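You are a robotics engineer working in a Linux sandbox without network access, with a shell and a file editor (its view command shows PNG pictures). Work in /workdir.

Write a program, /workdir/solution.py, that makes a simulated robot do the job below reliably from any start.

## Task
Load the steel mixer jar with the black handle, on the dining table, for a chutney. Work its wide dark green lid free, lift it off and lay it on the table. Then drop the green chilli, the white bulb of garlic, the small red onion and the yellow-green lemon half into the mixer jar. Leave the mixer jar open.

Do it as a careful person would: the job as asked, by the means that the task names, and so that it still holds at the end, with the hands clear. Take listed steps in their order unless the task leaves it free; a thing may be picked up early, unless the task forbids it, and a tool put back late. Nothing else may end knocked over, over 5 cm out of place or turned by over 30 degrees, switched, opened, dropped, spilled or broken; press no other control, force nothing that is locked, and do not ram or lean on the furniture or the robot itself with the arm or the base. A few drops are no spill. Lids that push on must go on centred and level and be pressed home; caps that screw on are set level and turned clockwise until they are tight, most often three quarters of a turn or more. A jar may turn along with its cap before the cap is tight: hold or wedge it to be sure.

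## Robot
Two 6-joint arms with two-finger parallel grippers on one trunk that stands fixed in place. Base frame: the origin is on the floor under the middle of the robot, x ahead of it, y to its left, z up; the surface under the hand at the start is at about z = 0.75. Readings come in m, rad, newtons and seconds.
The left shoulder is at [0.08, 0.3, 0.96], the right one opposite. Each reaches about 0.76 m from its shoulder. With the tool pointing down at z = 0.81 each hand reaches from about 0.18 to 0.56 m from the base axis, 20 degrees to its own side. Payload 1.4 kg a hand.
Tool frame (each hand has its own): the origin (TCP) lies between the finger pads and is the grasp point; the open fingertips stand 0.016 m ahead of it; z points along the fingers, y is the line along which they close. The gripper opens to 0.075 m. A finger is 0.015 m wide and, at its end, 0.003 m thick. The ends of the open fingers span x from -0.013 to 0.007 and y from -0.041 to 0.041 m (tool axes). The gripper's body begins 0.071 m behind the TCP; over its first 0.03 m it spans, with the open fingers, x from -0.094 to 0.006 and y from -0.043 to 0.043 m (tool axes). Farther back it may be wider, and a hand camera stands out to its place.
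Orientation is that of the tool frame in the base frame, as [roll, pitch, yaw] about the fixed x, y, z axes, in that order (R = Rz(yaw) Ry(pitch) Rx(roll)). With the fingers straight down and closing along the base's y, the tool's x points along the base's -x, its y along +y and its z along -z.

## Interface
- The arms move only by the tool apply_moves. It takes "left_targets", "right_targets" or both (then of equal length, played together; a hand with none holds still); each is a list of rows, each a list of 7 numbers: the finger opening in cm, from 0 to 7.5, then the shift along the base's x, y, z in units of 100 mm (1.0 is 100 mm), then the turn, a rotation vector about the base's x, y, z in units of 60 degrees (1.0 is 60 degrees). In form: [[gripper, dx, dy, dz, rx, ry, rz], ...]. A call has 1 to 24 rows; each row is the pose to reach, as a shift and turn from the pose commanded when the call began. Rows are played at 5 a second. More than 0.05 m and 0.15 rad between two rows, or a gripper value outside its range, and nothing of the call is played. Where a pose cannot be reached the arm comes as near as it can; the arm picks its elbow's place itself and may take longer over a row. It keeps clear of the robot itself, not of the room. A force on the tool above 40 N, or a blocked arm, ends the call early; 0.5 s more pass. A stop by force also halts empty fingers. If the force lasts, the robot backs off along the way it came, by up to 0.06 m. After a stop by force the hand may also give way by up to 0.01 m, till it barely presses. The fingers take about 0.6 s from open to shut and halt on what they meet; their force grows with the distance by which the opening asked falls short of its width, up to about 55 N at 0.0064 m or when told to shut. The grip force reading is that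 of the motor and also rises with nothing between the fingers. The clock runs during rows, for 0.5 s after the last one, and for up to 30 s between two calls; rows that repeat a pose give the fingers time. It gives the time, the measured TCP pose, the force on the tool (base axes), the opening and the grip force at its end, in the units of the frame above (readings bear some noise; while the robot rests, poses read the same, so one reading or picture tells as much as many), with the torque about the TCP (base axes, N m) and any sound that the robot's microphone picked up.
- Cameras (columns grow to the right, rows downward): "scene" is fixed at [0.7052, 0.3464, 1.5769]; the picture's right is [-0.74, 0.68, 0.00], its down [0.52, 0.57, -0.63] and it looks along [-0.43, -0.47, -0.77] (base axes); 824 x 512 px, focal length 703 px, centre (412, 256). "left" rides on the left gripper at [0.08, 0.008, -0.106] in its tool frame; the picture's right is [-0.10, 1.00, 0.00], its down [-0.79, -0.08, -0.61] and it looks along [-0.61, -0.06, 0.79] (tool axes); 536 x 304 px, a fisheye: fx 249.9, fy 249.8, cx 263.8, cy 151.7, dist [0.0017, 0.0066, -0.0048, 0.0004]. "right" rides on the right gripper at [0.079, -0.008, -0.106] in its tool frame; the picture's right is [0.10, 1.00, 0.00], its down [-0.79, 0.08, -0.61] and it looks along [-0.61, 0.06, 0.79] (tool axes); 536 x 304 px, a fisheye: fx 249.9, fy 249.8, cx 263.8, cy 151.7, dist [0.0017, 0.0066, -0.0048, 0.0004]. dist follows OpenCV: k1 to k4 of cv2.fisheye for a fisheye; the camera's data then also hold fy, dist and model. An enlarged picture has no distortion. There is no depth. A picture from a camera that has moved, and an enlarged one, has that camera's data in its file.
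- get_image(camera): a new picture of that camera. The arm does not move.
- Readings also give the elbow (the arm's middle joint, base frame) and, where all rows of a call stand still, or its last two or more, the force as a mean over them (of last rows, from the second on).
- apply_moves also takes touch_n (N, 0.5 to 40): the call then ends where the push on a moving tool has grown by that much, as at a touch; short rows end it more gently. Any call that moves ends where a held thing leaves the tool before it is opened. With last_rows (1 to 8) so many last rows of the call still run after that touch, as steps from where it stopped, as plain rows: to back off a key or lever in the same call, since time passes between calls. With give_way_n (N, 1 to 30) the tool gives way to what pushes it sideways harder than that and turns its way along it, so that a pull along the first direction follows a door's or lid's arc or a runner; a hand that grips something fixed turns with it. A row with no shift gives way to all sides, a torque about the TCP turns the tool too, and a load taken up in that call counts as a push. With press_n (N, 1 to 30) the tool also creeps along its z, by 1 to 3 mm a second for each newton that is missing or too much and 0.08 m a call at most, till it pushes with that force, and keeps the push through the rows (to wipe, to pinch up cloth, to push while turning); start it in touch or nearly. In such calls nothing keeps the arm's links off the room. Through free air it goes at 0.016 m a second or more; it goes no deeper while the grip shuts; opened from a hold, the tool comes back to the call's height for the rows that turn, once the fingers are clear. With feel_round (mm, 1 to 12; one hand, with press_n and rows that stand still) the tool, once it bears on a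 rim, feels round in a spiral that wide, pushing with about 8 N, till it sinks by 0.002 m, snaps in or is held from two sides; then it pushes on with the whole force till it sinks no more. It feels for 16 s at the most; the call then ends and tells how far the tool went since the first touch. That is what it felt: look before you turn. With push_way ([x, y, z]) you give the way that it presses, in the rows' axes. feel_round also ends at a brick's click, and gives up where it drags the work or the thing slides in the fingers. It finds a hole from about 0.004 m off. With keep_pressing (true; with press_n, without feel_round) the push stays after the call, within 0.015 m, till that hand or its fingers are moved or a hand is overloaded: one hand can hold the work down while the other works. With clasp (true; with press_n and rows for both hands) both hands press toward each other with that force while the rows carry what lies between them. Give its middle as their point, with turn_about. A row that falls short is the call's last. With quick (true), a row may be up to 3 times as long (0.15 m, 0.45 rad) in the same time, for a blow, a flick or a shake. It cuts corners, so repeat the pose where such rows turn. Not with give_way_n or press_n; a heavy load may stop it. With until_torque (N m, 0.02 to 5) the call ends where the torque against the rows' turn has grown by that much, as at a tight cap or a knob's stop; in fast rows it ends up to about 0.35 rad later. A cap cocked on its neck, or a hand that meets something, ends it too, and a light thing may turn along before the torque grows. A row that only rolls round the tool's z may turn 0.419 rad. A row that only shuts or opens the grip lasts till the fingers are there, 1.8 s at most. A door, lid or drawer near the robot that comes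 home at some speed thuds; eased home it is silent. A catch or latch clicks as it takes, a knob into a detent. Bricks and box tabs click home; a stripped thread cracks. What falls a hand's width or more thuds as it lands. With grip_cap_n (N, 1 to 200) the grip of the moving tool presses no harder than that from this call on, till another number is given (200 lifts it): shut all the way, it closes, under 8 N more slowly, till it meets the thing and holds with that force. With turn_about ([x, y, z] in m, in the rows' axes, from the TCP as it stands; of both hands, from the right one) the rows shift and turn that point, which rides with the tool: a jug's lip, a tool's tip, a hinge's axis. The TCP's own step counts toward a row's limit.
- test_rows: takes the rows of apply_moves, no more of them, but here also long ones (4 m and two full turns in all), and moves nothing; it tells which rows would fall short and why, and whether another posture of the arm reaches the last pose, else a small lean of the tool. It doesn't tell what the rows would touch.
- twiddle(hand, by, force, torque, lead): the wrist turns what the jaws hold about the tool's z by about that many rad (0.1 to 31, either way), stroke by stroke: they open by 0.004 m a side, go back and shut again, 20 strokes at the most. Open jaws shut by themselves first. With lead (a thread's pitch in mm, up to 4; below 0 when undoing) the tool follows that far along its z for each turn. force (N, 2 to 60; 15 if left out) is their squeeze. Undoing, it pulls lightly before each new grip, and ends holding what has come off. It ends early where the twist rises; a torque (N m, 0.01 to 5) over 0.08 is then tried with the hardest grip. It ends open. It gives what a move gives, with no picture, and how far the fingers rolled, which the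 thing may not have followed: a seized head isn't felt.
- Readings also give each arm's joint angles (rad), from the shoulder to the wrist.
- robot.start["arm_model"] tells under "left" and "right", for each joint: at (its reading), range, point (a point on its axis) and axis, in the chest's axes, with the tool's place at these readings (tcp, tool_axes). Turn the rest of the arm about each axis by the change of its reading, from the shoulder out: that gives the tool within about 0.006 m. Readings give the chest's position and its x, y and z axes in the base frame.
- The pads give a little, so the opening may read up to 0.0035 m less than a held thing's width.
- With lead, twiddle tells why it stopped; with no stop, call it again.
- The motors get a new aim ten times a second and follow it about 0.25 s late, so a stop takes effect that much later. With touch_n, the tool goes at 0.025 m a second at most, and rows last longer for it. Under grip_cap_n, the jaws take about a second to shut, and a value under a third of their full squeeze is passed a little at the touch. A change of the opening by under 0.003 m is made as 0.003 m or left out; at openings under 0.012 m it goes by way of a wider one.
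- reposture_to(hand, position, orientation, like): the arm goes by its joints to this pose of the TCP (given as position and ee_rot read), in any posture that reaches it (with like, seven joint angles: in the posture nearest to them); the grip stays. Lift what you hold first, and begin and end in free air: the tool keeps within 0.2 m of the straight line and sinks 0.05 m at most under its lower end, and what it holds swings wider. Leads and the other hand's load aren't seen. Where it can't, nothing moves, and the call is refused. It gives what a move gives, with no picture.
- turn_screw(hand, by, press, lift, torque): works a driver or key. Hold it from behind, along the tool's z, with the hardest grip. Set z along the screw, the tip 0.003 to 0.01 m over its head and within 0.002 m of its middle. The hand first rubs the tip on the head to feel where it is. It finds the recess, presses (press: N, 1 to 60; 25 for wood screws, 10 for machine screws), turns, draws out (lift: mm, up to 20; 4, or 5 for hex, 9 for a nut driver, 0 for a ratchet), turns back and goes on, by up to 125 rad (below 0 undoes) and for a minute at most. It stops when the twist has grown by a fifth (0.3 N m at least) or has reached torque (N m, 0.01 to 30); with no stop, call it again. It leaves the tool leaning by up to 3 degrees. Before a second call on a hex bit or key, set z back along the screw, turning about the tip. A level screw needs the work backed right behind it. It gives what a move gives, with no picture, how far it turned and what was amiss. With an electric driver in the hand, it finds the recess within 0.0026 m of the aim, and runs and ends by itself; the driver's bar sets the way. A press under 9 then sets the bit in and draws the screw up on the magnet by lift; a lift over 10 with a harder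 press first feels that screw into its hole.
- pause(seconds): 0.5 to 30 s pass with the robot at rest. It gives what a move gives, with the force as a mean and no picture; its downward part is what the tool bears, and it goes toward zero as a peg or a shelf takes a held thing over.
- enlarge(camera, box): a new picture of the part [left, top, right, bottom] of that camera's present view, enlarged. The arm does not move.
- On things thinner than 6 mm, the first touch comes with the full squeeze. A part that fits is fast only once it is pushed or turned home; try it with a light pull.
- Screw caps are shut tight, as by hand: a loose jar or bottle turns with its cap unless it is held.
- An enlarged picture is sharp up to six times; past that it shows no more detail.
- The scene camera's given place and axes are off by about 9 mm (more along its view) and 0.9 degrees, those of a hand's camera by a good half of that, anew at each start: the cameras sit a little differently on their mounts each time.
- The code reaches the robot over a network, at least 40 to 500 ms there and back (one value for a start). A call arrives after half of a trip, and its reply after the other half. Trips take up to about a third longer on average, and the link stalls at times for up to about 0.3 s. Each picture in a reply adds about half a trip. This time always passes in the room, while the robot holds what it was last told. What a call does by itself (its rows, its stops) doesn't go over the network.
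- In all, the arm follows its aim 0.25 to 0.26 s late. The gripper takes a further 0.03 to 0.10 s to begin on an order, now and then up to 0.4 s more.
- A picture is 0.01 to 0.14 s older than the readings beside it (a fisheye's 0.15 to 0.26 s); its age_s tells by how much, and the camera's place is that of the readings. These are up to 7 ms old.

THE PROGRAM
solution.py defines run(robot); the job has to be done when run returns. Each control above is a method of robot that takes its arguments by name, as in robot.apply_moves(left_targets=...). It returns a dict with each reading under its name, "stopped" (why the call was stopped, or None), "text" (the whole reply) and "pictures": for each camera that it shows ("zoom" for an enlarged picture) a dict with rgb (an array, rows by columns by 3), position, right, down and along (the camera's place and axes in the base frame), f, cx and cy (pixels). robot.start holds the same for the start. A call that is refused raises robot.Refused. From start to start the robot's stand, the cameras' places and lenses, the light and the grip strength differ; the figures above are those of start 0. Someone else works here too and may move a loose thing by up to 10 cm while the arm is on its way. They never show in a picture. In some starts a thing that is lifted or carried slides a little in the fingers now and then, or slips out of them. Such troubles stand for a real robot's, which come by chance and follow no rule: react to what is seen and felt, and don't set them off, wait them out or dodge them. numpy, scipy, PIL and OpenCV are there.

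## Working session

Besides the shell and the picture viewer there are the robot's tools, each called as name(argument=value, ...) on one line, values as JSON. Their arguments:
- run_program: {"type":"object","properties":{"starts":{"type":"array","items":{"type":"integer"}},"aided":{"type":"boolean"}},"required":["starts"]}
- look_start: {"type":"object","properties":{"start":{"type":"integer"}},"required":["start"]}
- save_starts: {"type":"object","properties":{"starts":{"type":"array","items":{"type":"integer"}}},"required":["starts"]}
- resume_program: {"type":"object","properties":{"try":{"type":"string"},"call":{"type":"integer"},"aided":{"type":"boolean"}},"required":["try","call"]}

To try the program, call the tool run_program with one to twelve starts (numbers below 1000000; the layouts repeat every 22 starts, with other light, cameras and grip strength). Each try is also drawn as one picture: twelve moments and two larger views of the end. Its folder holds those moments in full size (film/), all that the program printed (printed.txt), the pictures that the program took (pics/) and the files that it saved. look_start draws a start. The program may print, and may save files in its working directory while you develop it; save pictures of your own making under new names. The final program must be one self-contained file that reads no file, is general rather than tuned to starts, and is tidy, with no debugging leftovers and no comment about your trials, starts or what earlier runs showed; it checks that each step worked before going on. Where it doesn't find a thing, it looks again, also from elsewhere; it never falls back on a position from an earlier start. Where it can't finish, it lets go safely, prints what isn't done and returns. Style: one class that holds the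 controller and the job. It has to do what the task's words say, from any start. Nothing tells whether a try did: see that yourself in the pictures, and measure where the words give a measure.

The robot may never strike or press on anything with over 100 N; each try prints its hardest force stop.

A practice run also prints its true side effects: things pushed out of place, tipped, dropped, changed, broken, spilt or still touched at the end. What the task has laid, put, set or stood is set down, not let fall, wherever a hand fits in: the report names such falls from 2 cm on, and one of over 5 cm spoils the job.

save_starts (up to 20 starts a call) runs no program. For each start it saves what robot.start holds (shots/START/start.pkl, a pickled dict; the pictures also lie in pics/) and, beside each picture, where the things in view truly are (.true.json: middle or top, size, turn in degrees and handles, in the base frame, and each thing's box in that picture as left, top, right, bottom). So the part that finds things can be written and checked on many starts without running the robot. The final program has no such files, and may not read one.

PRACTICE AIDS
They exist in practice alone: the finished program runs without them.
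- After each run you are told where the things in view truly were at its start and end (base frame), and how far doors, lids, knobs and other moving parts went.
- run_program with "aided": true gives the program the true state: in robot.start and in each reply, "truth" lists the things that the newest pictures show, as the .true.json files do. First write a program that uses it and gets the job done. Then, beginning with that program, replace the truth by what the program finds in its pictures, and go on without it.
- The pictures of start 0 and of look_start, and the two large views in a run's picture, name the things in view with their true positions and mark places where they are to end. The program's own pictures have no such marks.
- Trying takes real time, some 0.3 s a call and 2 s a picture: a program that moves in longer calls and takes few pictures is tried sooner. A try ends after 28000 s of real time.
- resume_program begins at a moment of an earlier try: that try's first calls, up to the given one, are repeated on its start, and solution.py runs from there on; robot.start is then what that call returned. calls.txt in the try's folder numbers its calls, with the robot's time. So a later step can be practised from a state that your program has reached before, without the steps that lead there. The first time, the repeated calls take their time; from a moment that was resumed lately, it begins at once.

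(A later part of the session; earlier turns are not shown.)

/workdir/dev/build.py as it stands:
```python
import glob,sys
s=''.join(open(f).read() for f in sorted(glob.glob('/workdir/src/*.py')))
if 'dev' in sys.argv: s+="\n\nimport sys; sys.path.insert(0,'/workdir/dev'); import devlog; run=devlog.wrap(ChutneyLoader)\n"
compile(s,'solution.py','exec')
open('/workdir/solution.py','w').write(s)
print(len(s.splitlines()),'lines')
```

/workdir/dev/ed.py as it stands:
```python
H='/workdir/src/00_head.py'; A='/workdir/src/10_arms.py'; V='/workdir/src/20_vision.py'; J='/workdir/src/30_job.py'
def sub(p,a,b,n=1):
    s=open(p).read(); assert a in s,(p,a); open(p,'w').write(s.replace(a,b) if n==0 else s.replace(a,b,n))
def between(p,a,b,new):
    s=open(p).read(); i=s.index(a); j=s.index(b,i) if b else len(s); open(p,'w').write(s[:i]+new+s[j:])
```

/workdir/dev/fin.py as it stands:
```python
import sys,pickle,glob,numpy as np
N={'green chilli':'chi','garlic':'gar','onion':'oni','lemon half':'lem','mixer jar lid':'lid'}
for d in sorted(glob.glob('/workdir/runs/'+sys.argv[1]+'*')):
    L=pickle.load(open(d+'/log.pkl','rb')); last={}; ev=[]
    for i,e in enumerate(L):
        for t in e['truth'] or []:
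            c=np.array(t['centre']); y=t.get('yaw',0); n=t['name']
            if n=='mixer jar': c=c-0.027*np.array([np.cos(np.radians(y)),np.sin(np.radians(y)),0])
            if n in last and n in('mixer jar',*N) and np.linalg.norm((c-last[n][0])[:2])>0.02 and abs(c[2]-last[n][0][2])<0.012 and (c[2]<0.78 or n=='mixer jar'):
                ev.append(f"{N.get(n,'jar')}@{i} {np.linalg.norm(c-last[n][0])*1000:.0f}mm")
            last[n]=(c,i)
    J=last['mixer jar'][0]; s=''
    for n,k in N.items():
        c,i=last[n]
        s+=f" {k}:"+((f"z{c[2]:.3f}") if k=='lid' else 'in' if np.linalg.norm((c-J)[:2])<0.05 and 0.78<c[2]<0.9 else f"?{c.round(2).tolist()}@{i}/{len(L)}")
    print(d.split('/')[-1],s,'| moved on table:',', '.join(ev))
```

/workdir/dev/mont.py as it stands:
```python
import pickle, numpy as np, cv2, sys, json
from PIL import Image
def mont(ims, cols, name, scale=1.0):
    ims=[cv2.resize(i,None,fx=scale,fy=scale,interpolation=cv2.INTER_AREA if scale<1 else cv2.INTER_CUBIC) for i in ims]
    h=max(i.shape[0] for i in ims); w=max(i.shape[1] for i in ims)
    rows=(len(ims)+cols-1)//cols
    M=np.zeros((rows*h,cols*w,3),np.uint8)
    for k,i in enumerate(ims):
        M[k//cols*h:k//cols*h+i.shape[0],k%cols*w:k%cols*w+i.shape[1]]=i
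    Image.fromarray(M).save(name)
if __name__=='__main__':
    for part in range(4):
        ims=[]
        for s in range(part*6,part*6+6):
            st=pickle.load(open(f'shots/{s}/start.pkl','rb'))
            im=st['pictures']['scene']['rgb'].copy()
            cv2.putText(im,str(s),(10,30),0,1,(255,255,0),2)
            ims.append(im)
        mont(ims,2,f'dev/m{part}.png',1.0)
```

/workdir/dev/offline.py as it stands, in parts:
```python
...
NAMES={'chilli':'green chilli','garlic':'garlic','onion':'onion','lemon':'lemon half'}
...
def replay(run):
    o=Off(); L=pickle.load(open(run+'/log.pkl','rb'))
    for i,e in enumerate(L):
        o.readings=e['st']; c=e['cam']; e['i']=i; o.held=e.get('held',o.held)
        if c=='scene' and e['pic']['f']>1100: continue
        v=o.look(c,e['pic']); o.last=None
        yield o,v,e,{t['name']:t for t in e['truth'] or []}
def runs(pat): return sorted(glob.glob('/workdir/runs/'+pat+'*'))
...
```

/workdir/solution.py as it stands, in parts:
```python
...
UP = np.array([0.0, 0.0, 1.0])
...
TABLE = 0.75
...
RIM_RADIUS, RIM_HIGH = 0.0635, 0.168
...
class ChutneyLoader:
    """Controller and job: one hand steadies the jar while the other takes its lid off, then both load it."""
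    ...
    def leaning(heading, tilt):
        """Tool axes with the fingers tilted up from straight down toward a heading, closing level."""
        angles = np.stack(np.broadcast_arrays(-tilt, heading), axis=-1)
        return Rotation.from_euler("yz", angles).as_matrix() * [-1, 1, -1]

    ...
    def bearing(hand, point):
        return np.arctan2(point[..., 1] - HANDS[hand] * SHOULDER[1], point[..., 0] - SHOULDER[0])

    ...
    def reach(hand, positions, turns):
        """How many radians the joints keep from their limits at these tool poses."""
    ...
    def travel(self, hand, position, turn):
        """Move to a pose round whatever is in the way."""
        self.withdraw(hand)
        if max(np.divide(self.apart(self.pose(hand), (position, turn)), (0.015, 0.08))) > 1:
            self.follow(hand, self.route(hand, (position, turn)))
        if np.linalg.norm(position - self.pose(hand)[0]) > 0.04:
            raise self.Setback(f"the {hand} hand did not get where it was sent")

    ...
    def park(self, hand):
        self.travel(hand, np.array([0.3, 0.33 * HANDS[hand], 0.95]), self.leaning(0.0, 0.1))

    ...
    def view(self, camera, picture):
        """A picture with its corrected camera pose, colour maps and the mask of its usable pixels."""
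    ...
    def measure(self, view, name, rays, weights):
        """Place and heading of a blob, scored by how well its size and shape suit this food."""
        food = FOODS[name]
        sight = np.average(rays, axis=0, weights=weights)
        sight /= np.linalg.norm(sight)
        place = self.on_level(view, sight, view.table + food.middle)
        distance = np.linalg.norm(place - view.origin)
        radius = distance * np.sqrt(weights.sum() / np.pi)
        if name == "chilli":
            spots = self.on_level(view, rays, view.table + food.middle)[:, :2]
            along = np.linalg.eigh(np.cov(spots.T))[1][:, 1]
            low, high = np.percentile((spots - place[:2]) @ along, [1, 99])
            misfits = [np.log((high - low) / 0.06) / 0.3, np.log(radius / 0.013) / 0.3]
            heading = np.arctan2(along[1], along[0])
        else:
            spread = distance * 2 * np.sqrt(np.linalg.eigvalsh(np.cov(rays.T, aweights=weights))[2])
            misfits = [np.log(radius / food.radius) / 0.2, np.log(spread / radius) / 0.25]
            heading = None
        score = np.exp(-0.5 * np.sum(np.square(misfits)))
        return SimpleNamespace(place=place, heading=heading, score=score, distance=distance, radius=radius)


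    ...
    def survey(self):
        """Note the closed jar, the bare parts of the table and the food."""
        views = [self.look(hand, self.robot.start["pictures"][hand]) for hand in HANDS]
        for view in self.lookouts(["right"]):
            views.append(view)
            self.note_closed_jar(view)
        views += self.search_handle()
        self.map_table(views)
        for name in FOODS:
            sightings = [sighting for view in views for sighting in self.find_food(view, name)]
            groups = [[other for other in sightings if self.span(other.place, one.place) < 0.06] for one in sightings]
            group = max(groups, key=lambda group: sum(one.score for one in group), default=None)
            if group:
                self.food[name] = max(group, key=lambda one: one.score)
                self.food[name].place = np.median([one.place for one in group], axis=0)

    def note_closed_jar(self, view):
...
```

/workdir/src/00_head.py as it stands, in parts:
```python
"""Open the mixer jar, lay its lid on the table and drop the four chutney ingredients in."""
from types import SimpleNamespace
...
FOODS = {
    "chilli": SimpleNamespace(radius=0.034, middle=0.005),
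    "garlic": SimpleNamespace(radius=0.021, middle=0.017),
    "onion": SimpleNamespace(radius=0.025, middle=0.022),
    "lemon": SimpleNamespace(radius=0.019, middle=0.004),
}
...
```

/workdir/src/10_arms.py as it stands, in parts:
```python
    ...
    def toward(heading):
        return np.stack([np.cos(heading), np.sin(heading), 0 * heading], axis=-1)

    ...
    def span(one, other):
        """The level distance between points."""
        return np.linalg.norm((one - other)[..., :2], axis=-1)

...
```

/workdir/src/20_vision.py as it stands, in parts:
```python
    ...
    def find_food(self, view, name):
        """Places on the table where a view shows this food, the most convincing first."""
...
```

```bash
cd /workdir; python dev/fin.py 022_; for s in 35 13; do grep -A9 "let_go_of_jar$" runs/022_start$s/moves.txt | cut -c1-150; done
```

```text
022_start13  chi:in gar:in oni:in lem:in lid:z0.771 | moved on table: 
022_start33  chi:in gar:in oni:in lem:in lid:z0.771 | moved on table: 
022_start34  chi:in gar:in oni:in lem:in lid:z0.771 | moved on table: 
022_start35  chi:in gar:in oni:in lem:in lid:z0.771 | moved on table: 
022_start38  chi:in gar:in oni:in lem:in lid:z0.771 | moved on table: 
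022_start39  chi:in gar:in oni:in lem:in lid:z0.771 | moved on table: chi@20 86mm
52 PIC 16 left let_go_of_jar
53 t78 load_all.load.pick.park.travel r n14 g5.8 d[-262.9, -227.4, 129.9]  -> [300.1, -329.4, 953.9] F[1.3, 0.7, -0.4] w58.4  
54 t84 load_all.load.pick.close_in.travel l n24 g5.0 d[-116.2, -43.8, -10.8]  -> [370.3, 193.9, 883.4] F[4.4, -1.0, -1.0] w50.4  
55 t85 load_all.load.pick.close_in.travel l n5 g5.0 d[-42.2, -15.9, -3.9]  -> [328.9, 177.7, 880.1] F[3.6, -0.6, 0.8] w50.4  
56 PIC 17 left load_all.load.pick.close_in.locate_food
57 t90 load_all.load.<genexpr>.lookouts.park.travel l n15 g5.0 d[-28.9, 152.3, 69.9]  -> [295.5, 328.7, 947.5] F[0.4, -0.4, -3.1] w50.4  
58 PIC 18 scene load_all.load.<genexpr>.lookouts
59 t94 load_all.load.pick.close_in.travel l n15 g5.0 d[8.9, -140.0, -70.4]  -> [307.9, 190.0, 884.5] F[-0.3, 0.0, 1.6] w50.4  
60 PIC 19 left load_all.load.pick.close_in.locate_food
61 t96 load_all.load.pick.close_in.go l n5 g5.0 d[-0.6, -17.9, -59.0]  -> [307.1, 170.8, 824.7] F[3.7, 0.6, 0.3] w50.4  
49 PIC 15 left let_go_of_jar
50 t75 load_all.load.pick.park.travel r n14 g5.8 d[-279.0, -226.5, 142.0]  -> [301.8, -329.9, 955.3] F[4.5, 0.5, 0.7] w58.2  
51 t81 load_all.load.pick.close_in.travel l n24 g5.0 d[-110.6, -34.0, -4.5]  -> [369.2, 191.2, 881.0] F[-0.1, 0.7, -1.2] w49.8  
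52 t83 load_all.load.pick.close_in.travel l n5 g5.0 d[-40.2, -12.4, -1.6]  -> [330.6, 178.1, 879.7] F[3.3, 0.0, -1.0] w49.8  
53 PIC 16 left load_all.load.pick.close_in.locate_food
54 t87 load_all.load.<genexpr>.lookouts.park.travel l n15 g5.0 d[-30.6, 151.9, 70.3]  -> [295.8, 328.7, 948.0] F[-0.3, -0.3, -2.9] w49.8  
55 PIC 17 scene load_all.load.<genexpr>.lookouts
56 t91 load_all.load.pick.close_in.travel l n15 g5.0 d[1.0, -163.1, -64.5]  -> [297.7, 166.6, 890.2] F[-0.8, 1.2, 1.6] w49.8  
57 PIC 18 left load_all.load.pick.close_in.locate_food
58 t93 load_all.load.pick.close_in.go l n5 g5.0 d[9.2, -13.3, -61.0]  -> [308.2, 152.1, 829.3] F[-0.5, 0.9, 1.9] w49.8  
```

```bash
cd /workdir/dev; cat > t_x.py <<'E'
from offline import *
E={}
for r in runs('022_')+runs('016_'):
    known={}
    for o,v,e,T in replay(r):
        known.update(T)
        if not(e['tag']=='start' or 'survey' in e['tag']): break
        if e['i']==0: S=[]
        S.append((e['i'],v))
    t=known['mixer jar']; yaw=np.radians(t['yaw']); J=np.array(t['centre'])-0.027*o.toward(yaw); J[2]=0.75; o.jar=SimpleNamespace(foot=J,heading=yaw)
    for n in FOODS:
        c=np.array(known[NAMES[n]]['centre']); line=[]
        for i,v in S:
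            for s in o.find_food(v,n):
                if o.span(s.place,c)<0.1:
                    E.setdefault((v.camera,i),[]).append((o.span(s.place,c),s.distance)); line.append(f"{i}{v.camera[0]} {((s.place-c)[:2]*1000).round()} {s.score:.1f}")
        if n=='chilli' and r[-2:] in('13','35','38'): print(r[-8:],' | '.join(line))
for k,x in sorted(E.items()): x=np.array(x); print(k,len(x),'err mm 50/90/100',np.percentile(x[:,0]*1000,[50,90,100]),'dist %.2f'%x[:,1].mean())
E
python t_x.py
```

```text
_start13 0s [-13.   5.] 2.0 | 3s [-13.   5.] 2.0 | 4r [18. 42.] 1.3 | 5r [19. 39.] 1.5 | 6s [-13.   6.] 1.9
_start35 0s [-6.  3.] 1.8 | 3s [-6.  2.] 1.8 | 4r [16. 41.] 1.3 | 5r [18. 34.] 1.5 | 6s [-6.  3.] 1.8
_start38 0s [-17.  24.] 0.4 | 2l [2. 6.] 1.8 | 3s [-17.  25.] 0.4 | 4r [-2. 28.] 1.3 | 5r [ 1. 10.] 1.5 | 6s [-17.  24.] 0.4
('left', 2) 32 err mm 50/90/100 [14.1 34.  49.7] dist 0.33
('left', 7) 36 err mm 50/90/100 [21.2 40.7 71. ] dist 0.44
('right', 1) 32 err mm 50/90/100 [14.5 37.4 45.6] dist 0.33
('right', 4) 65 err mm 50/90/100 [13.8 24.4 45.9] dist 0.39
('right', 5) 20 err mm 50/90/100 [22.2 42.6 64.3] dist 0.48
('scene', 0) 61 err mm 50/90/100 [13.9 20.7 29.3] dist 1.02
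('scene', 3) 59 err mm 50/90/100 [13.8 20.8 30. ] dist 1.01
('scene', 6) 59 err mm 50/90/100 [13.9 20.7 29.3] dist 1.01
```

```bash
cd /workdir/dev; python - <<'E'
from ed import *
sub(J,'''                self.food[name] = max(group, key=lambda one: one.score)
                self.food[name].place = np.median([one.place for one in group], axis=0)
''','''                self.food[name] = max(group, key=lambda one: one.score + (one.camera == "scene"))
''')
sub(V,"score=score, distance=distance, radius=radius)","score=score, distance=distance, camera=view.camera)")
E
cd ..; python dev/build.py; awk 'length>120{print FILENAME": "FNR}' solution.py; python -m pyflakes solution.py 2>&1 | head; grep -n "print\|open(\|import\|truth" solution.py; sed -n '/def load(self/,$p' solution.py; grep -n "\.radius" solution.py | grep -v "food.radius\|FOODS\["
```

```text
1050 lines
python3.13: No module named pyflakes
2:from types import SimpleNamespace
4:import cv2
5:import numpy as np
6:from scipy.sparse.csgraph import shortest_path
7:from scipy.spatial.transform import Rotation
539:        """The jar's footprint near a guess, the heading of its handle and where that is gripped; None if not seen."""
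1008:                print(f"Setback: {setback}.")
1041:            print("Not done: the hands are not clear.")
1044:                print(f"Not done: the {name} is not {'laid on the table' if name == 'lid' else 'in the jar'}.")
1046:            print("Done: the lid lies on the table and all four ingredients are in the open jar.")
    def load(self, name):
        """Bring a food into the jar, and see that it has not ended up beside it."""
        if not self.hand_with(name):
            if name not in self.food and not any(self.spot_food(view, name) for view in self.lookouts()):
                self.decoys.clear()
                if name in self.done:
                    return
                raise self.Setback(f"the {name} is nowhere to be seen")
            self.pick(name)
        hand = self.hand_with(name)
        try:
            self.drop(hand)
        except self.Setback:
            # What slipped out over the mouth counts as loaded, unless the next try finds it on the table.
            if not self.holds(hand) and self.span(self.pose(hand)[0], self.jar.foot) < 0.08:
                self.done.add(name)
            raise
        self.done.add(name)
        if self.spot_food(self.face_jar(hand, 0.35), name):
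            raise self.Setback(f"the {name} seems to lie beside the jar")

    # ------------------------------------------------------------------ the job

    def hand_with(self, thing):
        return next((hand for hand in HANDS if self.held[hand] == thing), None)

    def attempt(self, step, *arguments, tries=10):
        """Try a step till it works; after a setback, hands that hold nothing open and back away."""
        for self.setbacks in range(tries):
            try:
                for hand in HANDS:
                    if self.held[hand] and not self.holds(hand):
                        self.release(hand)
                    if not self.held[hand]:
                        self.withdraw(hand)
                step(*arguments)
                return True
            except (self.Setback, self.robot.Refused) as setback:
                print(f"Setback: {setback}.")
        return False

    def clear_hands(self):
        """Set down whatever is still held, and take both hands out of the way."""
        for hand in HANDS:
            if self.held[hand] not in (None, "handle"):
                self.set_down(hand)
        self.let_go_of_jar()
        for hand in HANDS:
            self.park(hand)

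    def check_table(self):
        """Look over the whole table for food that is still outside the jar."""
        for view in self.lookouts():
            for name in self.done & set(FOODS) - set(self.food):
                self.spot_food(view, name)

    def load_all(self):
        """Load every food that is not in the jar yet, or has been seen outside it since."""
        for name in FOODS:
            if (name not in self.done or name in self.food) and not self.attempt(self.load, name):
                self.attempt(self.clear_hands)

    def run(self):
        if self.attempt(self.survey) and self.attempt(self.remove_lid):
            self.done.add("lid")
        self.attempt(self.clear_hands if "lid" not in self.done else self.let_go_of_jar)
        if self.jar_open:
            self.load_all()
            self.attempt(self.check_table)
            self.load_all()
        if not self.attempt(self.clear_hands):
            print("Not done: the hands are not clear.")
        for name in ("lid", *FOODS):
            if name not in self.done or name in self.food:
                print(f"Not done: the {name} is not {'laid on the table' if name == 'lid' else 'in the jar'}.")
        if len(self.done - set(self.food)) > len(FOODS):
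            print("Done: the lid lies on the table and all four ingredients are in the open jar.")


def run(robot):
    ChutneyLoader(robot).run()
```

run_program(starts=[101,102,103,104,105,106,107,108,109,110,111,112])

```text
start 101: the program ran to its end; ended at 206 s after 152 calls; force stops 0; side effects: none; picture: runs/023_start101/film.png
truly, at the start (base frame, m): mixer jar middle [0.47, 0.047, 0.834], turned 90.0 degrees; green chilli middle [0.31, 0.141, 0.755], turned -90.0 degrees; garlic middle [0.31, -0.12, 0.769], turned -90.0 degrees; onion middle [0.29, 0.01, 0.773], turned -90.0 degrees; lemon half middle [0.28, -0.22, 0.76], turned -90.0 degrees; steel plate middle [0.53, -0.34, 0.762], turned 102.0 degrees; steel bowl middle [0.58, -0.39, 0.773], turned 157.0 degrees; mixer jar lid middle [0.47, 0.02, 0.93], turned 90.0 degrees; steel tumbler middle [0.75, -0.45, 0.8], turned -90.0 degrees; jar lid middle [0.79, -0.16, 0.811], turned -99.0 degrees; plastic jar middle [0.79, -0.16, 0.783], turned -99.0 degrees
truly, at the end (base frame, m): mixer jar middle [0.464, 0.041, 0.834], turned 89.0 degrees; garlic middle [0.463, -0.01, 0.801], turned -24.0 degrees; onion middle [0.461, 0.035, 0.813], turned -119.0 degrees; lemon half middle [0.492, 0.009, 0.801], turned -145.0 degrees; steel plate middle [0.53, -0.34, 0.762], turned 102.0 degrees; steel bowl middle [0.58, -0.39, 0.773], turned 157.0 degrees; mixer jar lid middle [0.621, -0.087, 0.771], turned 66.0 degrees
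truly, parts that move: spice mill drawer slides from 0 (shut) to 70 (open) mm: 0 at the start, 0 to 0 on the way, 0 at the end; spice mill crank turns from 0 (shut) to 360 (open) degrees: 0 at the start, 0 to 0 on the way, 0 at the end
Setback: the target is not where it was.
Setback: the target is not where it was.
Done: the lid lies on the table and all four ingredients are in the open jar.

start 102: the program ran to its end; ended at 277 s after 152 calls; force stops 0; side effects: none; picture: runs/023_start102/film.png
truly, at the start (base frame, m): mixer jar middle [0.52, 0.047, 0.834], turned 90.0 degrees; green chilli middle [0.36, 0.141, 0.755], turned -90.0 degrees; garlic middle [0.36, -0.12, 0.769], turned -90.0 degrees; onion middle [0.34, 0.01, 0.773], turned -90.0 degrees; lemon half middle [0.33, -0.22, 0.76], turned -90.0 degrees; steel plate middle [0.58, -0.34, 0.762], turned 102.0 degrees; steel bowl middle [0.63, -0.39, 0.773], turned 157.0 degrees; mixer jar lid middle [0.52, 0.02, 0.93], turned 90.0 degrees
truly, at the end (base frame, m): mixer jar middle [0.519, 0.049, 0.834], turned 89.0 degrees; onion middle [0.514, 0.042, 0.807], turned -127.0 degrees; steel plate middle [0.58, -0.34, 0.762], turned 102.0 degrees; steel bowl middle [0.63, -0.39, 0.773], turned 157.0 degrees
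truly, parts that move: spice mill drawer slides from 0 (shut) to 70 (open) mm: 0 at the start, 0 to 0 on the way, 0 at the end; spice mill crank turns from 0 (shut) to 360 (open) degrees: 0 at the start, 0 to 0 on the way, 0 at the end
Done: the lid lies on the table and all four ingredients are in the open jar.

start 103: the program ran to its end; ended at 249 s after 171 calls; force stops 0; side effects: none; picture: runs/023_start103/film.png
truly, at the start (base frame, m): mixer jar middle [0.52, 0.097, 0.834], turned 90.0 degrees; green chilli middle [0.36, 0.191, 0.755], turned -90.0 degrees; garlic middle [0.36, -0.07, 0.769], turned -90.0 degrees; onion middle [0.34, 0.06, 0.773], turned -90.0 degrees; lemon half middle [0.33, -0.17, 0.76], turned -90.0 degrees; steel plate middle [0.58, -0.29, 0.762], turned 102.0 degrees; steel bowl middle [0.63, -0.34, 0.773], turned 157.0 degrees; mixer jar lid middle [0.52, 0.07, 0.93], turned 90.0 degrees; steel tumbler middle [0.8, -0.4, 0.8], turned -90.0 degrees
truly, at the end (base frame, m): mixer jar middle [0.519, 0.096, 0.834], turned 88.0 degrees; garlic middle [0.502, 0.088, 0.802], turned 4.0 degrees; onion middle [0.531, 0.053, 0.81], turned 98.0 degrees; lemon half middle [0.535, 0.097, 0.823], turned -24.0 degrees; steel plate middle [0.58, -0.29, 0.762], turned 102.0 degrees; steel bowl middle [0.63, -0.34, 0.773], turned 157.0 degrees
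truly, parts that move: spice mill drawer slides from 0 (shut) to 70 (open) mm: 0 at the start, 0 to 0 on the way, 0 at the end; spice mill crank turns from 0 (shut) to 360 (open) degrees: 0 at the start, 0 to 0 on the way, 0 at the end
Setback: the target is not where it was.
Setback: the right hand was stopped: stopped in row 5 (right hand): the held thing left the tool; the commanded pose is now the measured one.
Setback: the right hand has no hold of the lemon.
Done: the lid lies on the table and all four ingredients are in the open jar.

start 104: the program ran to its end; ended at 224 s after 157 calls; force stops 0; side effects: none; picture: runs/023_start104/film.png
truly, at the start (base frame, m): mixer jar middle [0.47, 0.047, 0.834], turned 90.0 degrees; green chilli middle [0.31, 0.141, 0.755], turned -90.0 degrees; garlic middle [0.31, -0.12, 0.769], turned -90.0 degrees; onion middle [0.29, 0.01, 0.773], turned -90.0 degrees; lemon half middle [0.28, -0.22, 0.76], turned -90.0 degrees; steel plate middle [0.53, -0.34, 0.762], turned 102.0 degrees; steel bowl middle [0.58, -0.39, 0.773], turned 157.0 degrees; mixer jar lid middle [0.47, 0.02, 0.93], turned 90.0 degrees; steel tumbler middle [0.75, -0.45, 0.8], turned -90.0 degrees; jar lid middle [0.79, -0.16, 0.811], turned -99.0 degrees; plastic jar middle [0.79, -0.16, 0.783], turned -99.0 degrees
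truly, at the end (base frame, m): mixer jar middle [0.465, 0.047, 0.834], turned 88.0 degrees; garlic middle [0.461, -0.004, 0.801], turned -12.0 degrees; onion middle [0.476, 0.037, 0.815], turned 155.0 degrees; lemon half middle [0.436, 0.022, 0.795], turned -40.0 degrees; steel plate middle [0.53, -0.34, 0.762], turned 102.0 degrees; steel bowl middle [0.58, -0.39, 0.773], turned 157.0 degrees; mixer jar lid middle [0.603, -0.088, 0.771], turned 67.0 degrees
truly, parts that move: spice mill drawer slides from 0 (shut) to 70 (open) mm: 0 at the start, 0 to 0 on the way, 0 at the end; spice mill crank turns from 0 (shut) to 360 (open) degrees: 0 at the start, 0 to 0 on the way, 0 at the end
Done: the lid lies on the table and all four ingredients are in the open jar.

start 105: the program ran to its end; ended at 232 s after 166 calls; force stops 0; side effects: none; picture: runs/023_start105/film.png
truly, at the start (base frame, m): mixer jar middle [0.52, 0.047, 0.834], turned 90.0 degrees; green chilli middle [0.36, 0.141, 0.755], turned -90.0 degrees; garlic middle [0.36, -0.12, 0.769], turned -90.0 degrees; onion middle [0.34, 0.01, 0.773], turned -90.0 degrees; lemon half middle [0.33, -0.22, 0.76], turned -90.0 degrees; steel plate middle [0.58, -0.34, 0.762], turned 102.0 degrees; steel bowl middle [0.63, -0.39, 0.773], turned 157.0 degrees; mixer jar lid middle [0.52, 0.02, 0.93], turned 90.0 degrees; steel tumbler middle [0.8, -0.45, 0.8], turned -90.0 degrees
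truly, at the end (base frame, m): mixer jar middle [0.523, 0.049, 0.834], turned 91.0 degrees; garlic middle [0.502, 0.012, 0.802], turned -27.0 degrees; onion middle [0.542, 0.028, 0.808], turned -166.0 degrees; lemon half middle [0.531, -0.01, 0.82], turned -137.0 degrees; steel plate middle [0.58, -0.34, 0.762], turned 102.0 degrees; steel bowl middle [0.63, -0.39, 0.773], turned 157.0 degrees; mixer jar lid middle [0.651, -0.111, 0.771], turned 71.0 degrees
truly, parts that move: spice mill drawer slides from 0 (shut) to 70 (open) mm: 0 at the start, 0 to 0 on the way, 0 at the end; spice mill crank turns from 0 (shut) to 360 (open) degrees: 0 at the start, 0 to 0 on the way, 0 at the end
Setback: the target is not where it was.
Setback: the target is not where it was.
Setback: the chilli is not where it was.
Done: the lid lies on the table and all four ingredients are in the open jar.

start 106: the program ran to its end; ended at 285 s after 182 calls; force stops 0; side effects: none; picture: runs/023_start106/film.png
truly, at the start (base frame, m): mixer jar middle [0.52, 0.047, 0.834], turned 90.0 degrees; green chilli middle [0.36, 0.141, 0.755], turned -90.0 degrees; garlic middle [0.36, -0.12, 0.769], turned -90.0 degrees; onion middle [0.34, 0.01, 0.773], turned -90.0 degrees; lemon half middle [0.33, -0.22, 0.76], turned -90.0 degrees; steel plate middle [0.58, -0.34, 0.762], turned 102.0 degrees; steel bowl middle [0.63, -0.39, 0.773], turned 157.0 degrees; mixer jar lid middle [0.52, 0.02, 0.93], turned 90.0 degrees; steel tumbler middle [0.8, -0.45, 0.8], turned -90.0 degrees
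truly, at the end (base frame, m): mixer jar middle [0.523, 0.049, 0.834], turned 90.0 degrees; garlic middle [0.52, -0.003, 0.802], turned -54.0 degrees; steel plate middle [0.58, -0.34, 0.762], turned 102.0 degrees; steel bowl middle [0.63, -0.39, 0.773], turned 157.0 degrees; mixer jar lid middle [0.634, -0.107, 0.771], turned 79.0 degrees
truly, parts that move: spice mill drawer slides from 0 (shut) to 70 (open) mm: 0 at the start, 0 to 0 on the way, 0 at the end; spice mill crank turns from 0 (shut) to 360 (open) degrees: 0 at the start, 0 to 0 on the way, 0 at the end
Setback: the lid did not come away in the hand.
Setback: the target is not where it was.
Done: the lid lies on the table and all four ingredients are in the open jar.

start 107: the program ran to its end; ended at 230 s after 165 calls; force stops 0; side effects: none; picture: runs/023_start107/film.png
truly, at the start (base frame, m): mixer jar middle [0.52, 0.047, 0.834], turned 90.0 degrees; green chilli middle [0.36, 0.141, 0.755], turned -90.0 degrees; garlic middle [0.36, -0.12, 0.769], turned -90.0 degrees; onion middle [0.34, 0.01, 0.773], turned -90.0 degrees; lemon half middle [0.33, -0.22, 0.76], turned -90.0 degrees; steel plate middle [0.58, -0.34, 0.762], turned 102.0 degrees; steel bowl middle [0.63, -0.39, 0.773], turned 157.0 degrees; mixer jar lid middle [0.52, 0.02, 0.93], turned 90.0 degrees; steel tumbler middle [0.8, -0.45, 0.8], turned -90.0 degrees
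truly, at the end (base frame, m): mixer jar middle [0.519, 0.046, 0.834], turned 93.0 degrees; green chilli middle [0.538, 0.035, 0.787], turned -47.0 degrees; garlic middle [0.497, 0.026, 0.802], turned 18.0 degrees; onion middle [0.539, 0.013, 0.81], turned 151.0 degrees; lemon half middle [0.523, 0.051, 0.815], turned -36.0 degrees; steel plate middle [0.58, -0.34, 0.762], turned 102.0 degrees; steel bowl middle [0.63, -0.39, 0.773], turned 157.0 degrees
truly, parts that move: spice mill drawer slides from 0 (shut) to 70 (open) mm: 0 at the start, 0 to 0 on the way, 0 at the end; spice mill crank turns from 0 (shut) to 360 (open) degrees: 0 at the start, 0 to 0 on the way, 0 at the end
Setback: the target is not where it was.
Setback: the right hand was stopped: stopped in row 5 (right hand): the held thing left the tool; the commanded pose is now the measured one.
Setback: the right hand has no hold of the lemon.
Done: the lid lies on the table and all four ingredients are in the open jar.

start 108: the program ran to its end; ended at 209 s after 154 calls; force stops 0; side effects: none; picture: runs/023_start108/film.png
truly, at the start (base frame, m): mixer jar middle [0.52, 0.047, 0.834], turned 90.0 degrees; green chilli middle [0.36, 0.141, 0.755], turned -90.0 degrees; garlic middle [0.36, -0.12, 0.769], turned -90.0 degrees; onion middle [0.34, 0.01, 0.773], turned -90.0 degrees; lemon half middle [0.33, -0.22, 0.76], turned -90.0 degrees; steel plate middle [0.58, -0.34, 0.762], turned 102.0 degrees; steel bowl middle [0.63, -0.39, 0.773], turned 157.0 degrees; mixer jar lid middle [0.52, 0.02, 0.93], turned 90.0 degrees; steel tumbler middle [0.8, -0.45, 0.8], turned -90.0 degrees
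truly, at the end (base frame, m): mixer jar middle [0.52, 0.046, 0.834], turned 91.0 degrees; garlic middle [0.522, -0.006, 0.803], turned -27.0 degrees; onion middle [0.507, 0.035, 0.808], turned -128.0 degrees; steel plate middle [0.58, -0.34, 0.762], turned 102.0 degrees; steel bowl middle [0.63, -0.39, 0.773], turned 157.0 degrees; mixer jar lid middle [0.643, -0.107, 0.771], turned 71.0 degrees
truly, parts that move: spice mill drawer slides from 0 (shut) to 70 (open) mm: 0 at the start, 0 to 0 on the way, 0 at the end; spice mill crank turns from 0 (shut) to 360 (open) degrees: 0 at the start, 0 to 0 on the way, 0 at the end
Setback: the target is not where it was.
Done: the lid lies on the table and all four ingredients are in the open jar.

start 109: the program ran to its end; ended at 223 s after 168 calls; force stops 0; side effects: none; picture: runs/023_start109/film.png
truly, at the start (base frame, m): mixer jar middle [0.52, 0.047, 0.834], turned 90.0 degrees; green chilli middle [0.36, 0.141, 0.755], turned -90.0 degrees; garlic middle [0.36, -0.12, 0.769], turned -90.0 degrees; onion middle [0.34, 0.01, 0.773], turned -90.0 degrees; lemon half middle [0.33, -0.22, 0.76], turned -90.0 degrees; steel plate middle [0.58, -0.34, 0.762], turned 102.0 degrees; steel bowl middle [0.63, -0.39, 0.773], turned 157.0 degrees; mixer jar lid middle [0.52, 0.02, 0.93], turned 90.0 degrees
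truly, at the end (base frame, m): mixer jar middle [0.518, 0.043, 0.834], turned 91.0 degrees; green chilli middle [0.528, 0.037, 0.787], turned -20.0 degrees; garlic middle [0.542, 0.01, 0.801], turned -60.0 degrees; onion middle [0.497, 0.015, 0.807], turned -45.0 degrees; lemon half middle [0.538, 0.041, 0.81], turned -91.0 degrees; steel plate middle [0.58, -0.34, 0.762], turned 102.0 degrees; steel bowl middle [0.63, -0.39, 0.773], turned 157.0 degrees
truly, parts that move: spice mill drawer slides from 0 (shut) to 70 (open) mm: 0 at the start, 0 to 0 on the way, 0 at the end; spice mill crank turns from 0 (shut) to 360 (open) degrees: 0 at the start, 0 to 0 on the way, 0 at the end
Setback: the target is not where it was.
Setback: the right hand was stopped: stopped in row 3 (right hand): the held thing left the tool; the commanded pose is now the measured one.
Done: the lid lies on the table and all four ingredients are in the open jar.

start 110: the program ran to its end; ended at 214 s after 153 calls; force stops 0; side effects: none; picture: runs/023_start110/film.png
truly, at the start (base frame, m): mixer jar middle [0.52, 0.097, 0.834], turned 90.0 degrees; green chilli middle [0.36, 0.191, 0.755], turned -90.0 degrees; garlic middle [0.36, -0.07, 0.769], turned -90.0 degrees; onion middle [0.34, 0.06, 0.773], turned -90.0 degrees; lemon half middle [0.33, -0.17, 0.76], turned -90.0 degrees; steel plate middle [0.58, -0.29, 0.762], turned 102.0 degrees; steel bowl middle [0.63, -0.34, 0.773], turned 157.0 degrees; mixer jar lid middle [0.52, 0.07, 0.93], turned 90.0 degrees; steel tumbler middle [0.8, -0.4, 0.8], turned -90.0 degrees
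truly, at the end (base frame, m): mixer jar middle [0.52, 0.098, 0.834], turned 92.0 degrees; garlic middle [0.516, 0.047, 0.801], turned -31.0 degrees; onion middle [0.532, 0.088, 0.813], turned -61.0 degrees; lemon half middle [0.493, 0.078, 0.795], turned -88.0 degrees; steel plate middle [0.58, -0.29, 0.762], turned 102.0 degrees; steel bowl middle [0.63, -0.34, 0.773], turned 157.0 degrees
truly, parts that move: spice mill drawer slides from 0 (shut) to 70 (open) mm: 0 at the start, 0 to 0 on the way, 0 at the end; spice mill crank turns from 0 (shut) to 360 (open) degrees: 0 at the start, 0 to 0 on the way, 0 at the end
Setback: the target is not where it was.
Setback: the target is not where it was.
Done: the lid lies on the table and all four ingredients are in the open jar.

start 111: the program ran to its end; ended at 289 s after 193 calls; force stops 0; side effects: none; picture: runs/023_start111/film.png
truly, at the start (base frame, m): mixer jar middle [0.47, 0.047, 0.834], turned 90.0 degrees; green chilli middle [0.31, 0.141, 0.755], turned -90.0 degrees; garlic middle [0.31, -0.12, 0.769], turned -90.0 degrees; onion middle [0.29, 0.01, 0.773], turned -90.0 degrees; lemon half middle [0.28, -0.22, 0.76], turned -90.0 degrees; steel plate middle [0.53, -0.34, 0.762], turned 102.0 degrees; steel bowl middle [0.58, -0.39, 0.773], turned 157.0 degrees; mixer jar lid middle [0.47, 0.02, 0.93], turned 90.0 degrees; steel tumbler middle [0.75, -0.45, 0.8], turned -90.0 degrees; jar lid middle [0.79, -0.16, 0.811], turned -99.0 degrees; plastic jar middle [0.79, -0.16, 0.783], turned -99.0 degrees
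truly, at the end (base frame, m): mixer jar middle [0.468, 0.046, 0.834], turned 88.0 degrees; green chilli middle [0.475, 0.027, 0.787], turned -27.0 degrees; garlic middle [0.471, -0.005, 0.801], turned -40.0 degrees; onion middle [0.451, 0.032, 0.817], turned -112.0 degrees; lemon half middle [0.493, -0.003, 0.828], turned 178.0 degrees; steel plate middle [0.53, -0.34, 0.762], turned 102.0 degrees; steel bowl middle [0.58, -0.39, 0.773], turned 157.0 degrees; mixer jar lid middle [0.616, -0.094, 0.771], turned 73.0 degrees
truly, parts that move: spice mill drawer slides from 0 (shut) to 70 (open) mm: 0 at the start, 0 to 0 on the way, 0 at the end; spice mill crank turns from 0 (shut) to 360 (open) degrees: 0 at the start, 0 to 0 on the way, 0 at the end
Setback: the target is not where it was.
Setback: the target is not where it was.
Setback: the garlic is not where it was.
Setback: the target is not where it was.
Setback: the target is not where it was.
Setback: the target is not where it was.
Setback: the right hand was stopped: stopped in row 4 (right hand): the held thing left the tool; the commanded pose is now the measured one.
Setback: the target is not where it was.
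Done: the lid lies on the table and all four ingredients are in the open jar.

start 112: the program ran to its end; ended at 243 s after 168 calls; force stops 0; side effects: none; picture: runs/023_start112/film.png
truly, at the start (base frame, m): mixer jar middle [0.52, 0.047, 0.834], turned 90.0 degrees; green chilli middle [0.36, 0.141, 0.755], turned -90.0 degrees; garlic middle [0.36, -0.12, 0.769], turned -90.0 degrees; onion middle [0.34, 0.01, 0.773], turned -90.0 degrees; lemon half middle [0.33, -0.22, 0.76], turned -90.0 degrees; steel plate middle [0.58, -0.34, 0.762], turned 102.0 degrees; steel bowl middle [0.63, -0.39, 0.773], turned 157.0 degrees; mixer jar lid middle [0.52, 0.02, 0.93], turned 90.0 degrees; steel tumbler middle [0.8, -0.45, 0.8], turned -90.0 degrees
truly, at the end (base frame, m): mixer jar middle [0.519, 0.048, 0.834], turned 88.0 degrees; garlic middle [0.536, 0.009, 0.802], turned -50.0 degrees; onion middle [0.497, 0.026, 0.819], turned -63.0 degrees; lemon half middle [0.537, -0.008, 0.827], turned -44.0 degrees; steel plate middle [0.58, -0.34, 0.762], turned 102.0 degrees; steel bowl middle [0.63, -0.39, 0.773], turned 157.0 degrees; mixer jar lid middle [0.646, -0.105, 0.771], turned 71.0 degrees
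truly, parts that move: spice mill drawer slides from 0 (shut) to 70 (open) mm: 0 at the start, 0 to 0 on the way, 0 at the end
Setback: the target is not where it was.
Setback: the right hand was stopped: stopped in row 5 (right hand): the held thing left the tool; the commanded pose is now the measured one.
Done: the lid lies on the table and all four ingredients are in the open jar.
```

```bash
cd /workdir; cp solution.py dev/final_023.py; ls runs/023_start106 runs/023_start106/film; ls runs/023_start106/pics | grep png | tail -14 | tr '\n' ' '; python -c "
from PIL import Image
import glob
for f in sorted(glob.glob('runs/023_start106/film/*.png'))[-3:]+['runs/023_start106/film.png']: print(f,Image.open(f).size)"
```

```text
runs/023_start106:
calls.txt
film
film.png
pics
printed.txt
solution.py

runs/023_start106/film:
00_0s.png
01_14s.png
02_40s.png
03_56s.png
04_74s.png
05_95s.png
06_116s.png
07_147s.png
08_177s.png
09_207s.png
10_262s.png
11_285s.png
174_right.png 178_right.png 181_right.png 184_right.png 186_right.png 189_right.png 194_right.png 197_right.png 202_right.png 204_scene.png 206_left.png 208_left.png 211_right.png 213_right.png runs/023_start106/film/09_207s.png (640, 400)
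runs/023_start106/film/10_262s.png (640, 400)
runs/023_start106/film/11_285s.png (640, 400)
runs/023_start106/film.png (1280, 1000)
```

View /workdir/runs/023_start106/film.png

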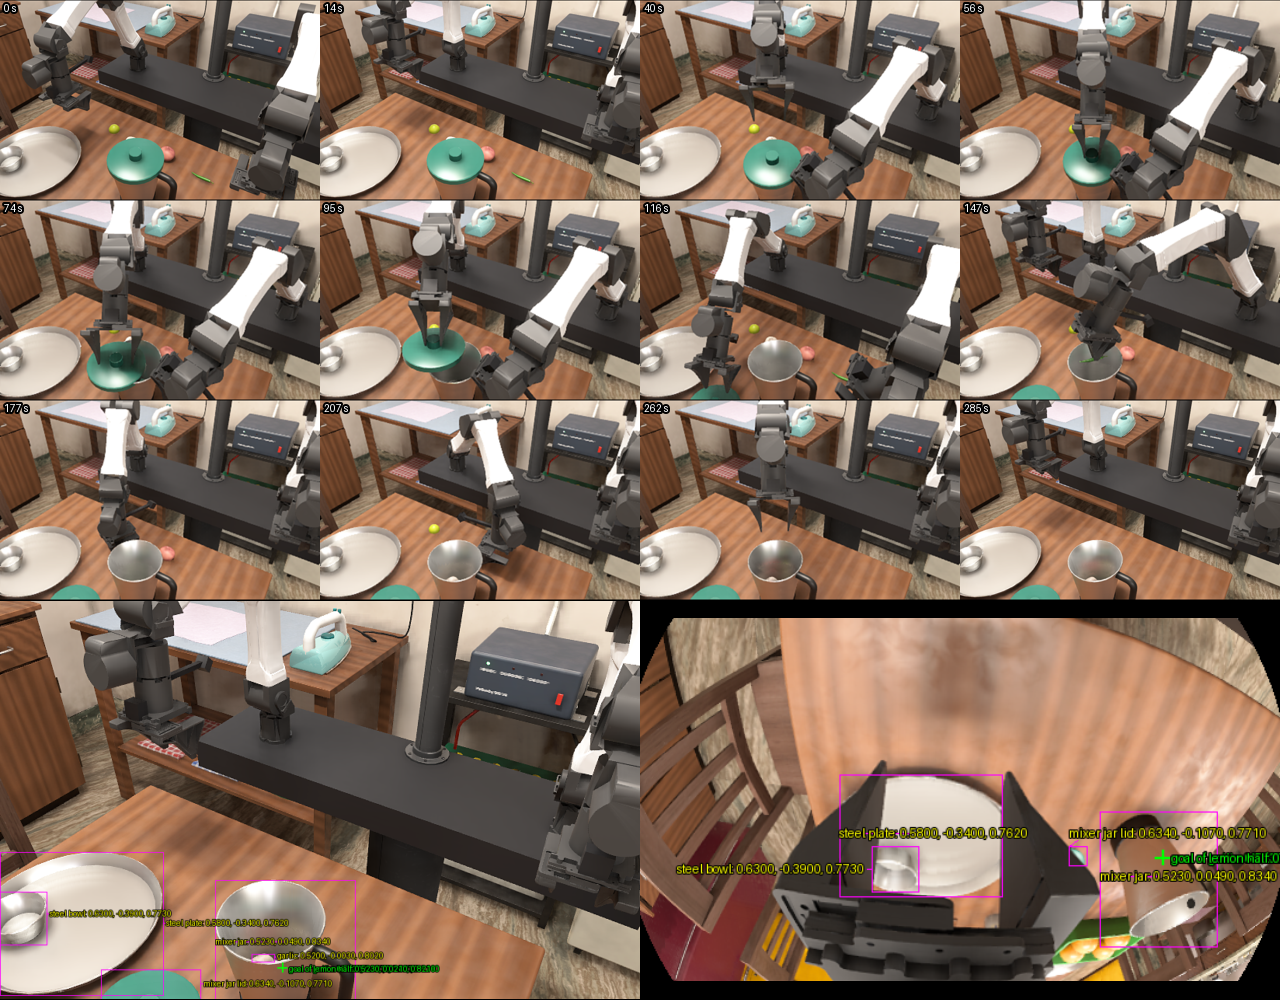

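```bash
cd /workdir; cat > dev/insp.py <<'E'

def run(robot):
    j=ChutneyLoader(robot); seen={}; ims=[]
    def look(c):
        r=robot.get_image(camera=c)
        for t in r['truth']: seen.setdefault(t['name'],t)
        return r['pictures'][c]['rgb']
    want=['green chilli','garlic','onion','lemon half','mixer jar lid']
    look('scene'); t=seen['mixer jar']; yaw=np.radians(t['yaw'])
    foot=np.array(t['centre'])-0.027*j.toward(yaw); foot[2]=TABLE; j.jar=SimpleNamespace(foot=foot,heading=yaw)
    for h in ('right','left'):
        for up,out,sw in ((0.05,0.0,0),(0.05,0.02,0.9),(0.05,0.02,-0.9),(0.09,-0.08,0)):
            if ims and all(w in seen for w in want): break
            b=j.bearing(h,foot); p=foot+(RIM_HIGH+up)*UP+out*j.toward(b+sw)
            turns=j.leaning(b,np.linspace(0,0.9,19))@Rotation.from_euler('z',-sw).as_matrix()
            R=turns[np.argmax(j.reach(h,p,turns).clip(max=0.12))]
            try: j.travel(h,p,R); ims.append(look(h))
            except j.Setback as e: print(e)
        if all(w in seen for w in want): break
        j.park(h)
    cv2.imwrite('inside.png',np.hstack(ims)[...,::-1])
    print('INSPECT',*(f"{w}: "+('unseen' if w not in seen else f"r{j.span(np.array(seen[w]['centre']),foot)*1000:.0f} z{seen[w]['centre'][2]};") for w in want))
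E
cat dev/final_023.py dev/insp.py > solution.py; for s in $(seq 101 112); do echo -n "$s:$(tail -1 runs/023_start$s/calls.txt | cut -d' ' -f1) "; done
```

```text
101:152 102:152 103:171 104:157 105:166 106:182 107:165 108:154 109:168 110:153 111:193 112:168 
```

resume_program(try="023_start106", call=182, aided=true)

```text
start 106: the program ran to its end; ended at 290 s after 3 calls; force stops 0; side effects: none; picture: runs/024_start106/film.png
truly, at the start (base frame, m): mixer jar middle [0.52, 0.047, 0.834], turned 90.0 degrees; green chilli middle [0.36, 0.141, 0.755], turned -90.0 degrees; garlic middle [0.36, -0.12, 0.769], turned -90.0 degrees; onion middle [0.34, 0.01, 0.773], turned -90.0 degrees; lemon half middle [0.33, -0.22, 0.76], turned -90.0 degrees; steel plate middle [0.58, -0.34, 0.762], turned 102.0 degrees; steel bowl middle [0.63, -0.39, 0.773], turned 157.0 degrees; mixer jar lid middle [0.52, 0.02, 0.93], turned 90.0 degrees; steel tumbler middle [0.8, -0.45, 0.8], turned -90.0 degrees
truly, at the end (base frame, m): mixer jar middle [0.523, 0.049, 0.834], turned 90.0 degrees; green chilli middle [0.521, 0.018, 0.787], turned 3.0 degrees; garlic middle [0.52, -0.003, 0.802], turned -54.0 degrees; onion middle [0.524, 0.043, 0.805], turned 135.0 degrees; lemon half middle [0.552, 0.012, 0.802], turned 165.0 degrees; mixer jar lid middle [0.634, -0.107, 0.771], turned 79.0 degrees; jar lid middle [0.84, -0.16, 0.811], turned -99.0 degrees; plastic jar middle [0.84, -0.16, 0.783], turned -99.0 degrees; steel plate middle [0.58, -0.34, 0.762], turned 102.0 degrees; orange middle [0.91, 0.105, 0.789], turned 180.0 degrees
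INSPECT green chilli: r4 z0.787; garlic: r25 z0.802; onion: r21 z0.805; lemon half: r31 z0.802; mixer jar lid: r170 z0.771;
```

resume_program(try="023_start101", call=152, aided=true)

```text
start 101: the program ran to its end; ended at 210 s after 3 calls; force stops 0; side effects: none; picture: runs/025_start101/film.png
truly, at the start (base frame, m): mixer jar middle [0.47, 0.047, 0.834], turned 90.0 degrees; green chilli middle [0.31, 0.141, 0.755], turned -90.0 degrees; garlic middle [0.31, -0.12, 0.769], turned -90.0 degrees; onion middle [0.29, 0.01, 0.773], turned -90.0 degrees; lemon half middle [0.28, -0.22, 0.76], turned -90.0 degrees; steel plate middle [0.53, -0.34, 0.762], turned 102.0 degrees; steel bowl middle [0.58, -0.39, 0.773], turned 157.0 degrees; mixer jar lid middle [0.47, 0.02, 0.93], turned 90.0 degrees; steel tumbler middle [0.75, -0.45, 0.8], turned -90.0 degrees; jar lid middle [0.79, -0.16, 0.811], turned -99.0 degrees; plastic jar middle [0.79, -0.16, 0.783], turned -99.0 degrees
truly, at the end (base frame, m): mixer jar middle [0.464, 0.041, 0.834], turned 89.0 degrees; green chilli middle [0.468, 0.021, 0.787], turned -11.0 degrees; garlic middle [0.463, -0.01, 0.801], turned -24.0 degrees; onion middle [0.461, 0.035, 0.813], turned -119.0 degrees; lemon half middle [0.492, 0.009, 0.801], turned -145.0 degrees; mixer jar lid middle [0.621, -0.087, 0.771], turned 66.0 degrees; jar lid middle [0.79, -0.16, 0.811], turned -99.0 degrees; plastic jar middle [0.79, -0.16, 0.783], turned -99.0 degrees; steel plate middle [0.53, -0.34, 0.762], turned 102.0 degrees
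INSPECT green chilli: r8 z0.787; garlic: r24 z0.801; onion: r21 z0.813; lemon half: r29 z0.801; mixer jar lid: r187 z0.771;
```

resume_program(try="023_start102", call=152, aided=true)

```text
start 102: the program ran to its end; ended at 283 s after 3 calls; force stops 0; side effects: none; picture: runs/026_start102/film.png
truly, at the start (base frame, m): mixer jar middle [0.52, 0.047, 0.834], turned 90.0 degrees; green chilli middle [0.36, 0.141, 0.755], turned -90.0 degrees; garlic middle [0.36, -0.12, 0.769], turned -90.0 degrees; onion middle [0.34, 0.01, 0.773], turned -90.0 degrees; lemon half middle [0.33, -0.22, 0.76], turned -90.0 degrees; steel plate middle [0.58, -0.34, 0.762], turned 102.0 degrees; steel bowl middle [0.63, -0.39, 0.773], turned 157.0 degrees; mixer jar lid middle [0.52, 0.02, 0.93], turned 90.0 degrees
truly, at the end (base frame, m): mixer jar middle [0.519, 0.049, 0.834], turned 89.0 degrees; green chilli middle [0.526, 0.017, 0.787], turned 164.0 degrees; garlic middle [0.519, -0.002, 0.801], turned -71.0 degrees; onion middle [0.514, 0.042, 0.807], turned -127.0 degrees; lemon half middle [0.547, 0.03, 0.795], turned -106.0 degrees; mixer jar lid middle [0.648, -0.092, 0.771], turned 68.0 degrees; jar lid middle [0.84, -0.16, 0.811], turned -99.0 degrees; plastic jar middle [0.84, -0.16, 0.783], turned -99.0 degrees; steel plate middle [0.58, -0.34, 0.762], turned 102.0 degrees; orange middle [0.91, 0.105, 0.789], turned 180.0 degrees
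truly, parts that move: spice mill crank turns from 0 (shut) to 360 (open) degrees: 0 at the start, 0 to 0 on the way, 0 at the end
INSPECT green chilli: r9 z0.787; garlic: r24 z0.801; onion: r21 z0.807; lemon half: r30 z0.795; mixer jar lid: r173 z0.771;
```

resume_program(try="023_start103", call=171, aided=true)

```text
start 103: the program ran to its end; ended at 254 s after 3 calls; force stops 0; side effects: none; picture: runs/027_start103/film.png
truly, at the start (base frame, m): mixer jar middle [0.52, 0.097, 0.834], turned 90.0 degrees; green chilli middle [0.36, 0.191, 0.755], turned -90.0 degrees; garlic middle [0.36, -0.07, 0.769], turned -90.0 degrees; onion middle [0.34, 0.06, 0.773], turned -90.0 degrees; lemon half middle [0.33, -0.17, 0.76], turned -90.0 degrees; steel plate middle [0.58, -0.29, 0.762], turned 102.0 degrees; steel bowl middle [0.63, -0.34, 0.773], turned 157.0 degrees; mixer jar lid middle [0.52, 0.07, 0.93], turned 90.0 degrees; steel tumbler middle [0.8, -0.4, 0.8], turned -90.0 degrees
truly, at the end (base frame, m): mixer jar middle [0.519, 0.096, 0.834], turned 88.0 degrees; green chilli middle [0.534, 0.085, 0.788], turned 133.0 degrees; garlic middle [0.502, 0.088, 0.802], turned 4.0 degrees; onion middle [0.531, 0.053, 0.81], turned 98.0 degrees; lemon half middle [0.535, 0.097, 0.823], turned -24.0 degrees; mixer jar lid middle [0.624, -0.055, 0.771], turned 68.0 degrees; jar lid middle [0.84, -0.11, 0.811], turned -99.0 degrees; plastic jar middle [0.84, -0.11, 0.783], turned -99.0 degrees; steel plate middle [0.58, -0.29, 0.762], turned 102.0 degrees; orange middle [0.91, 0.155, 0.789], turned 180.0 degrees
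truly, parts that move: spice mill crank turns from 0 (shut) to 360 (open) degrees: 0 at the start, 0 to 0 on the way, 0 at the end
INSPECT green chilli: r23 z0.788; garlic: r25 z0.802; onion: r21 z0.81; lemon half: r33 z0.823; mixer jar lid: r163 z0.771;
```

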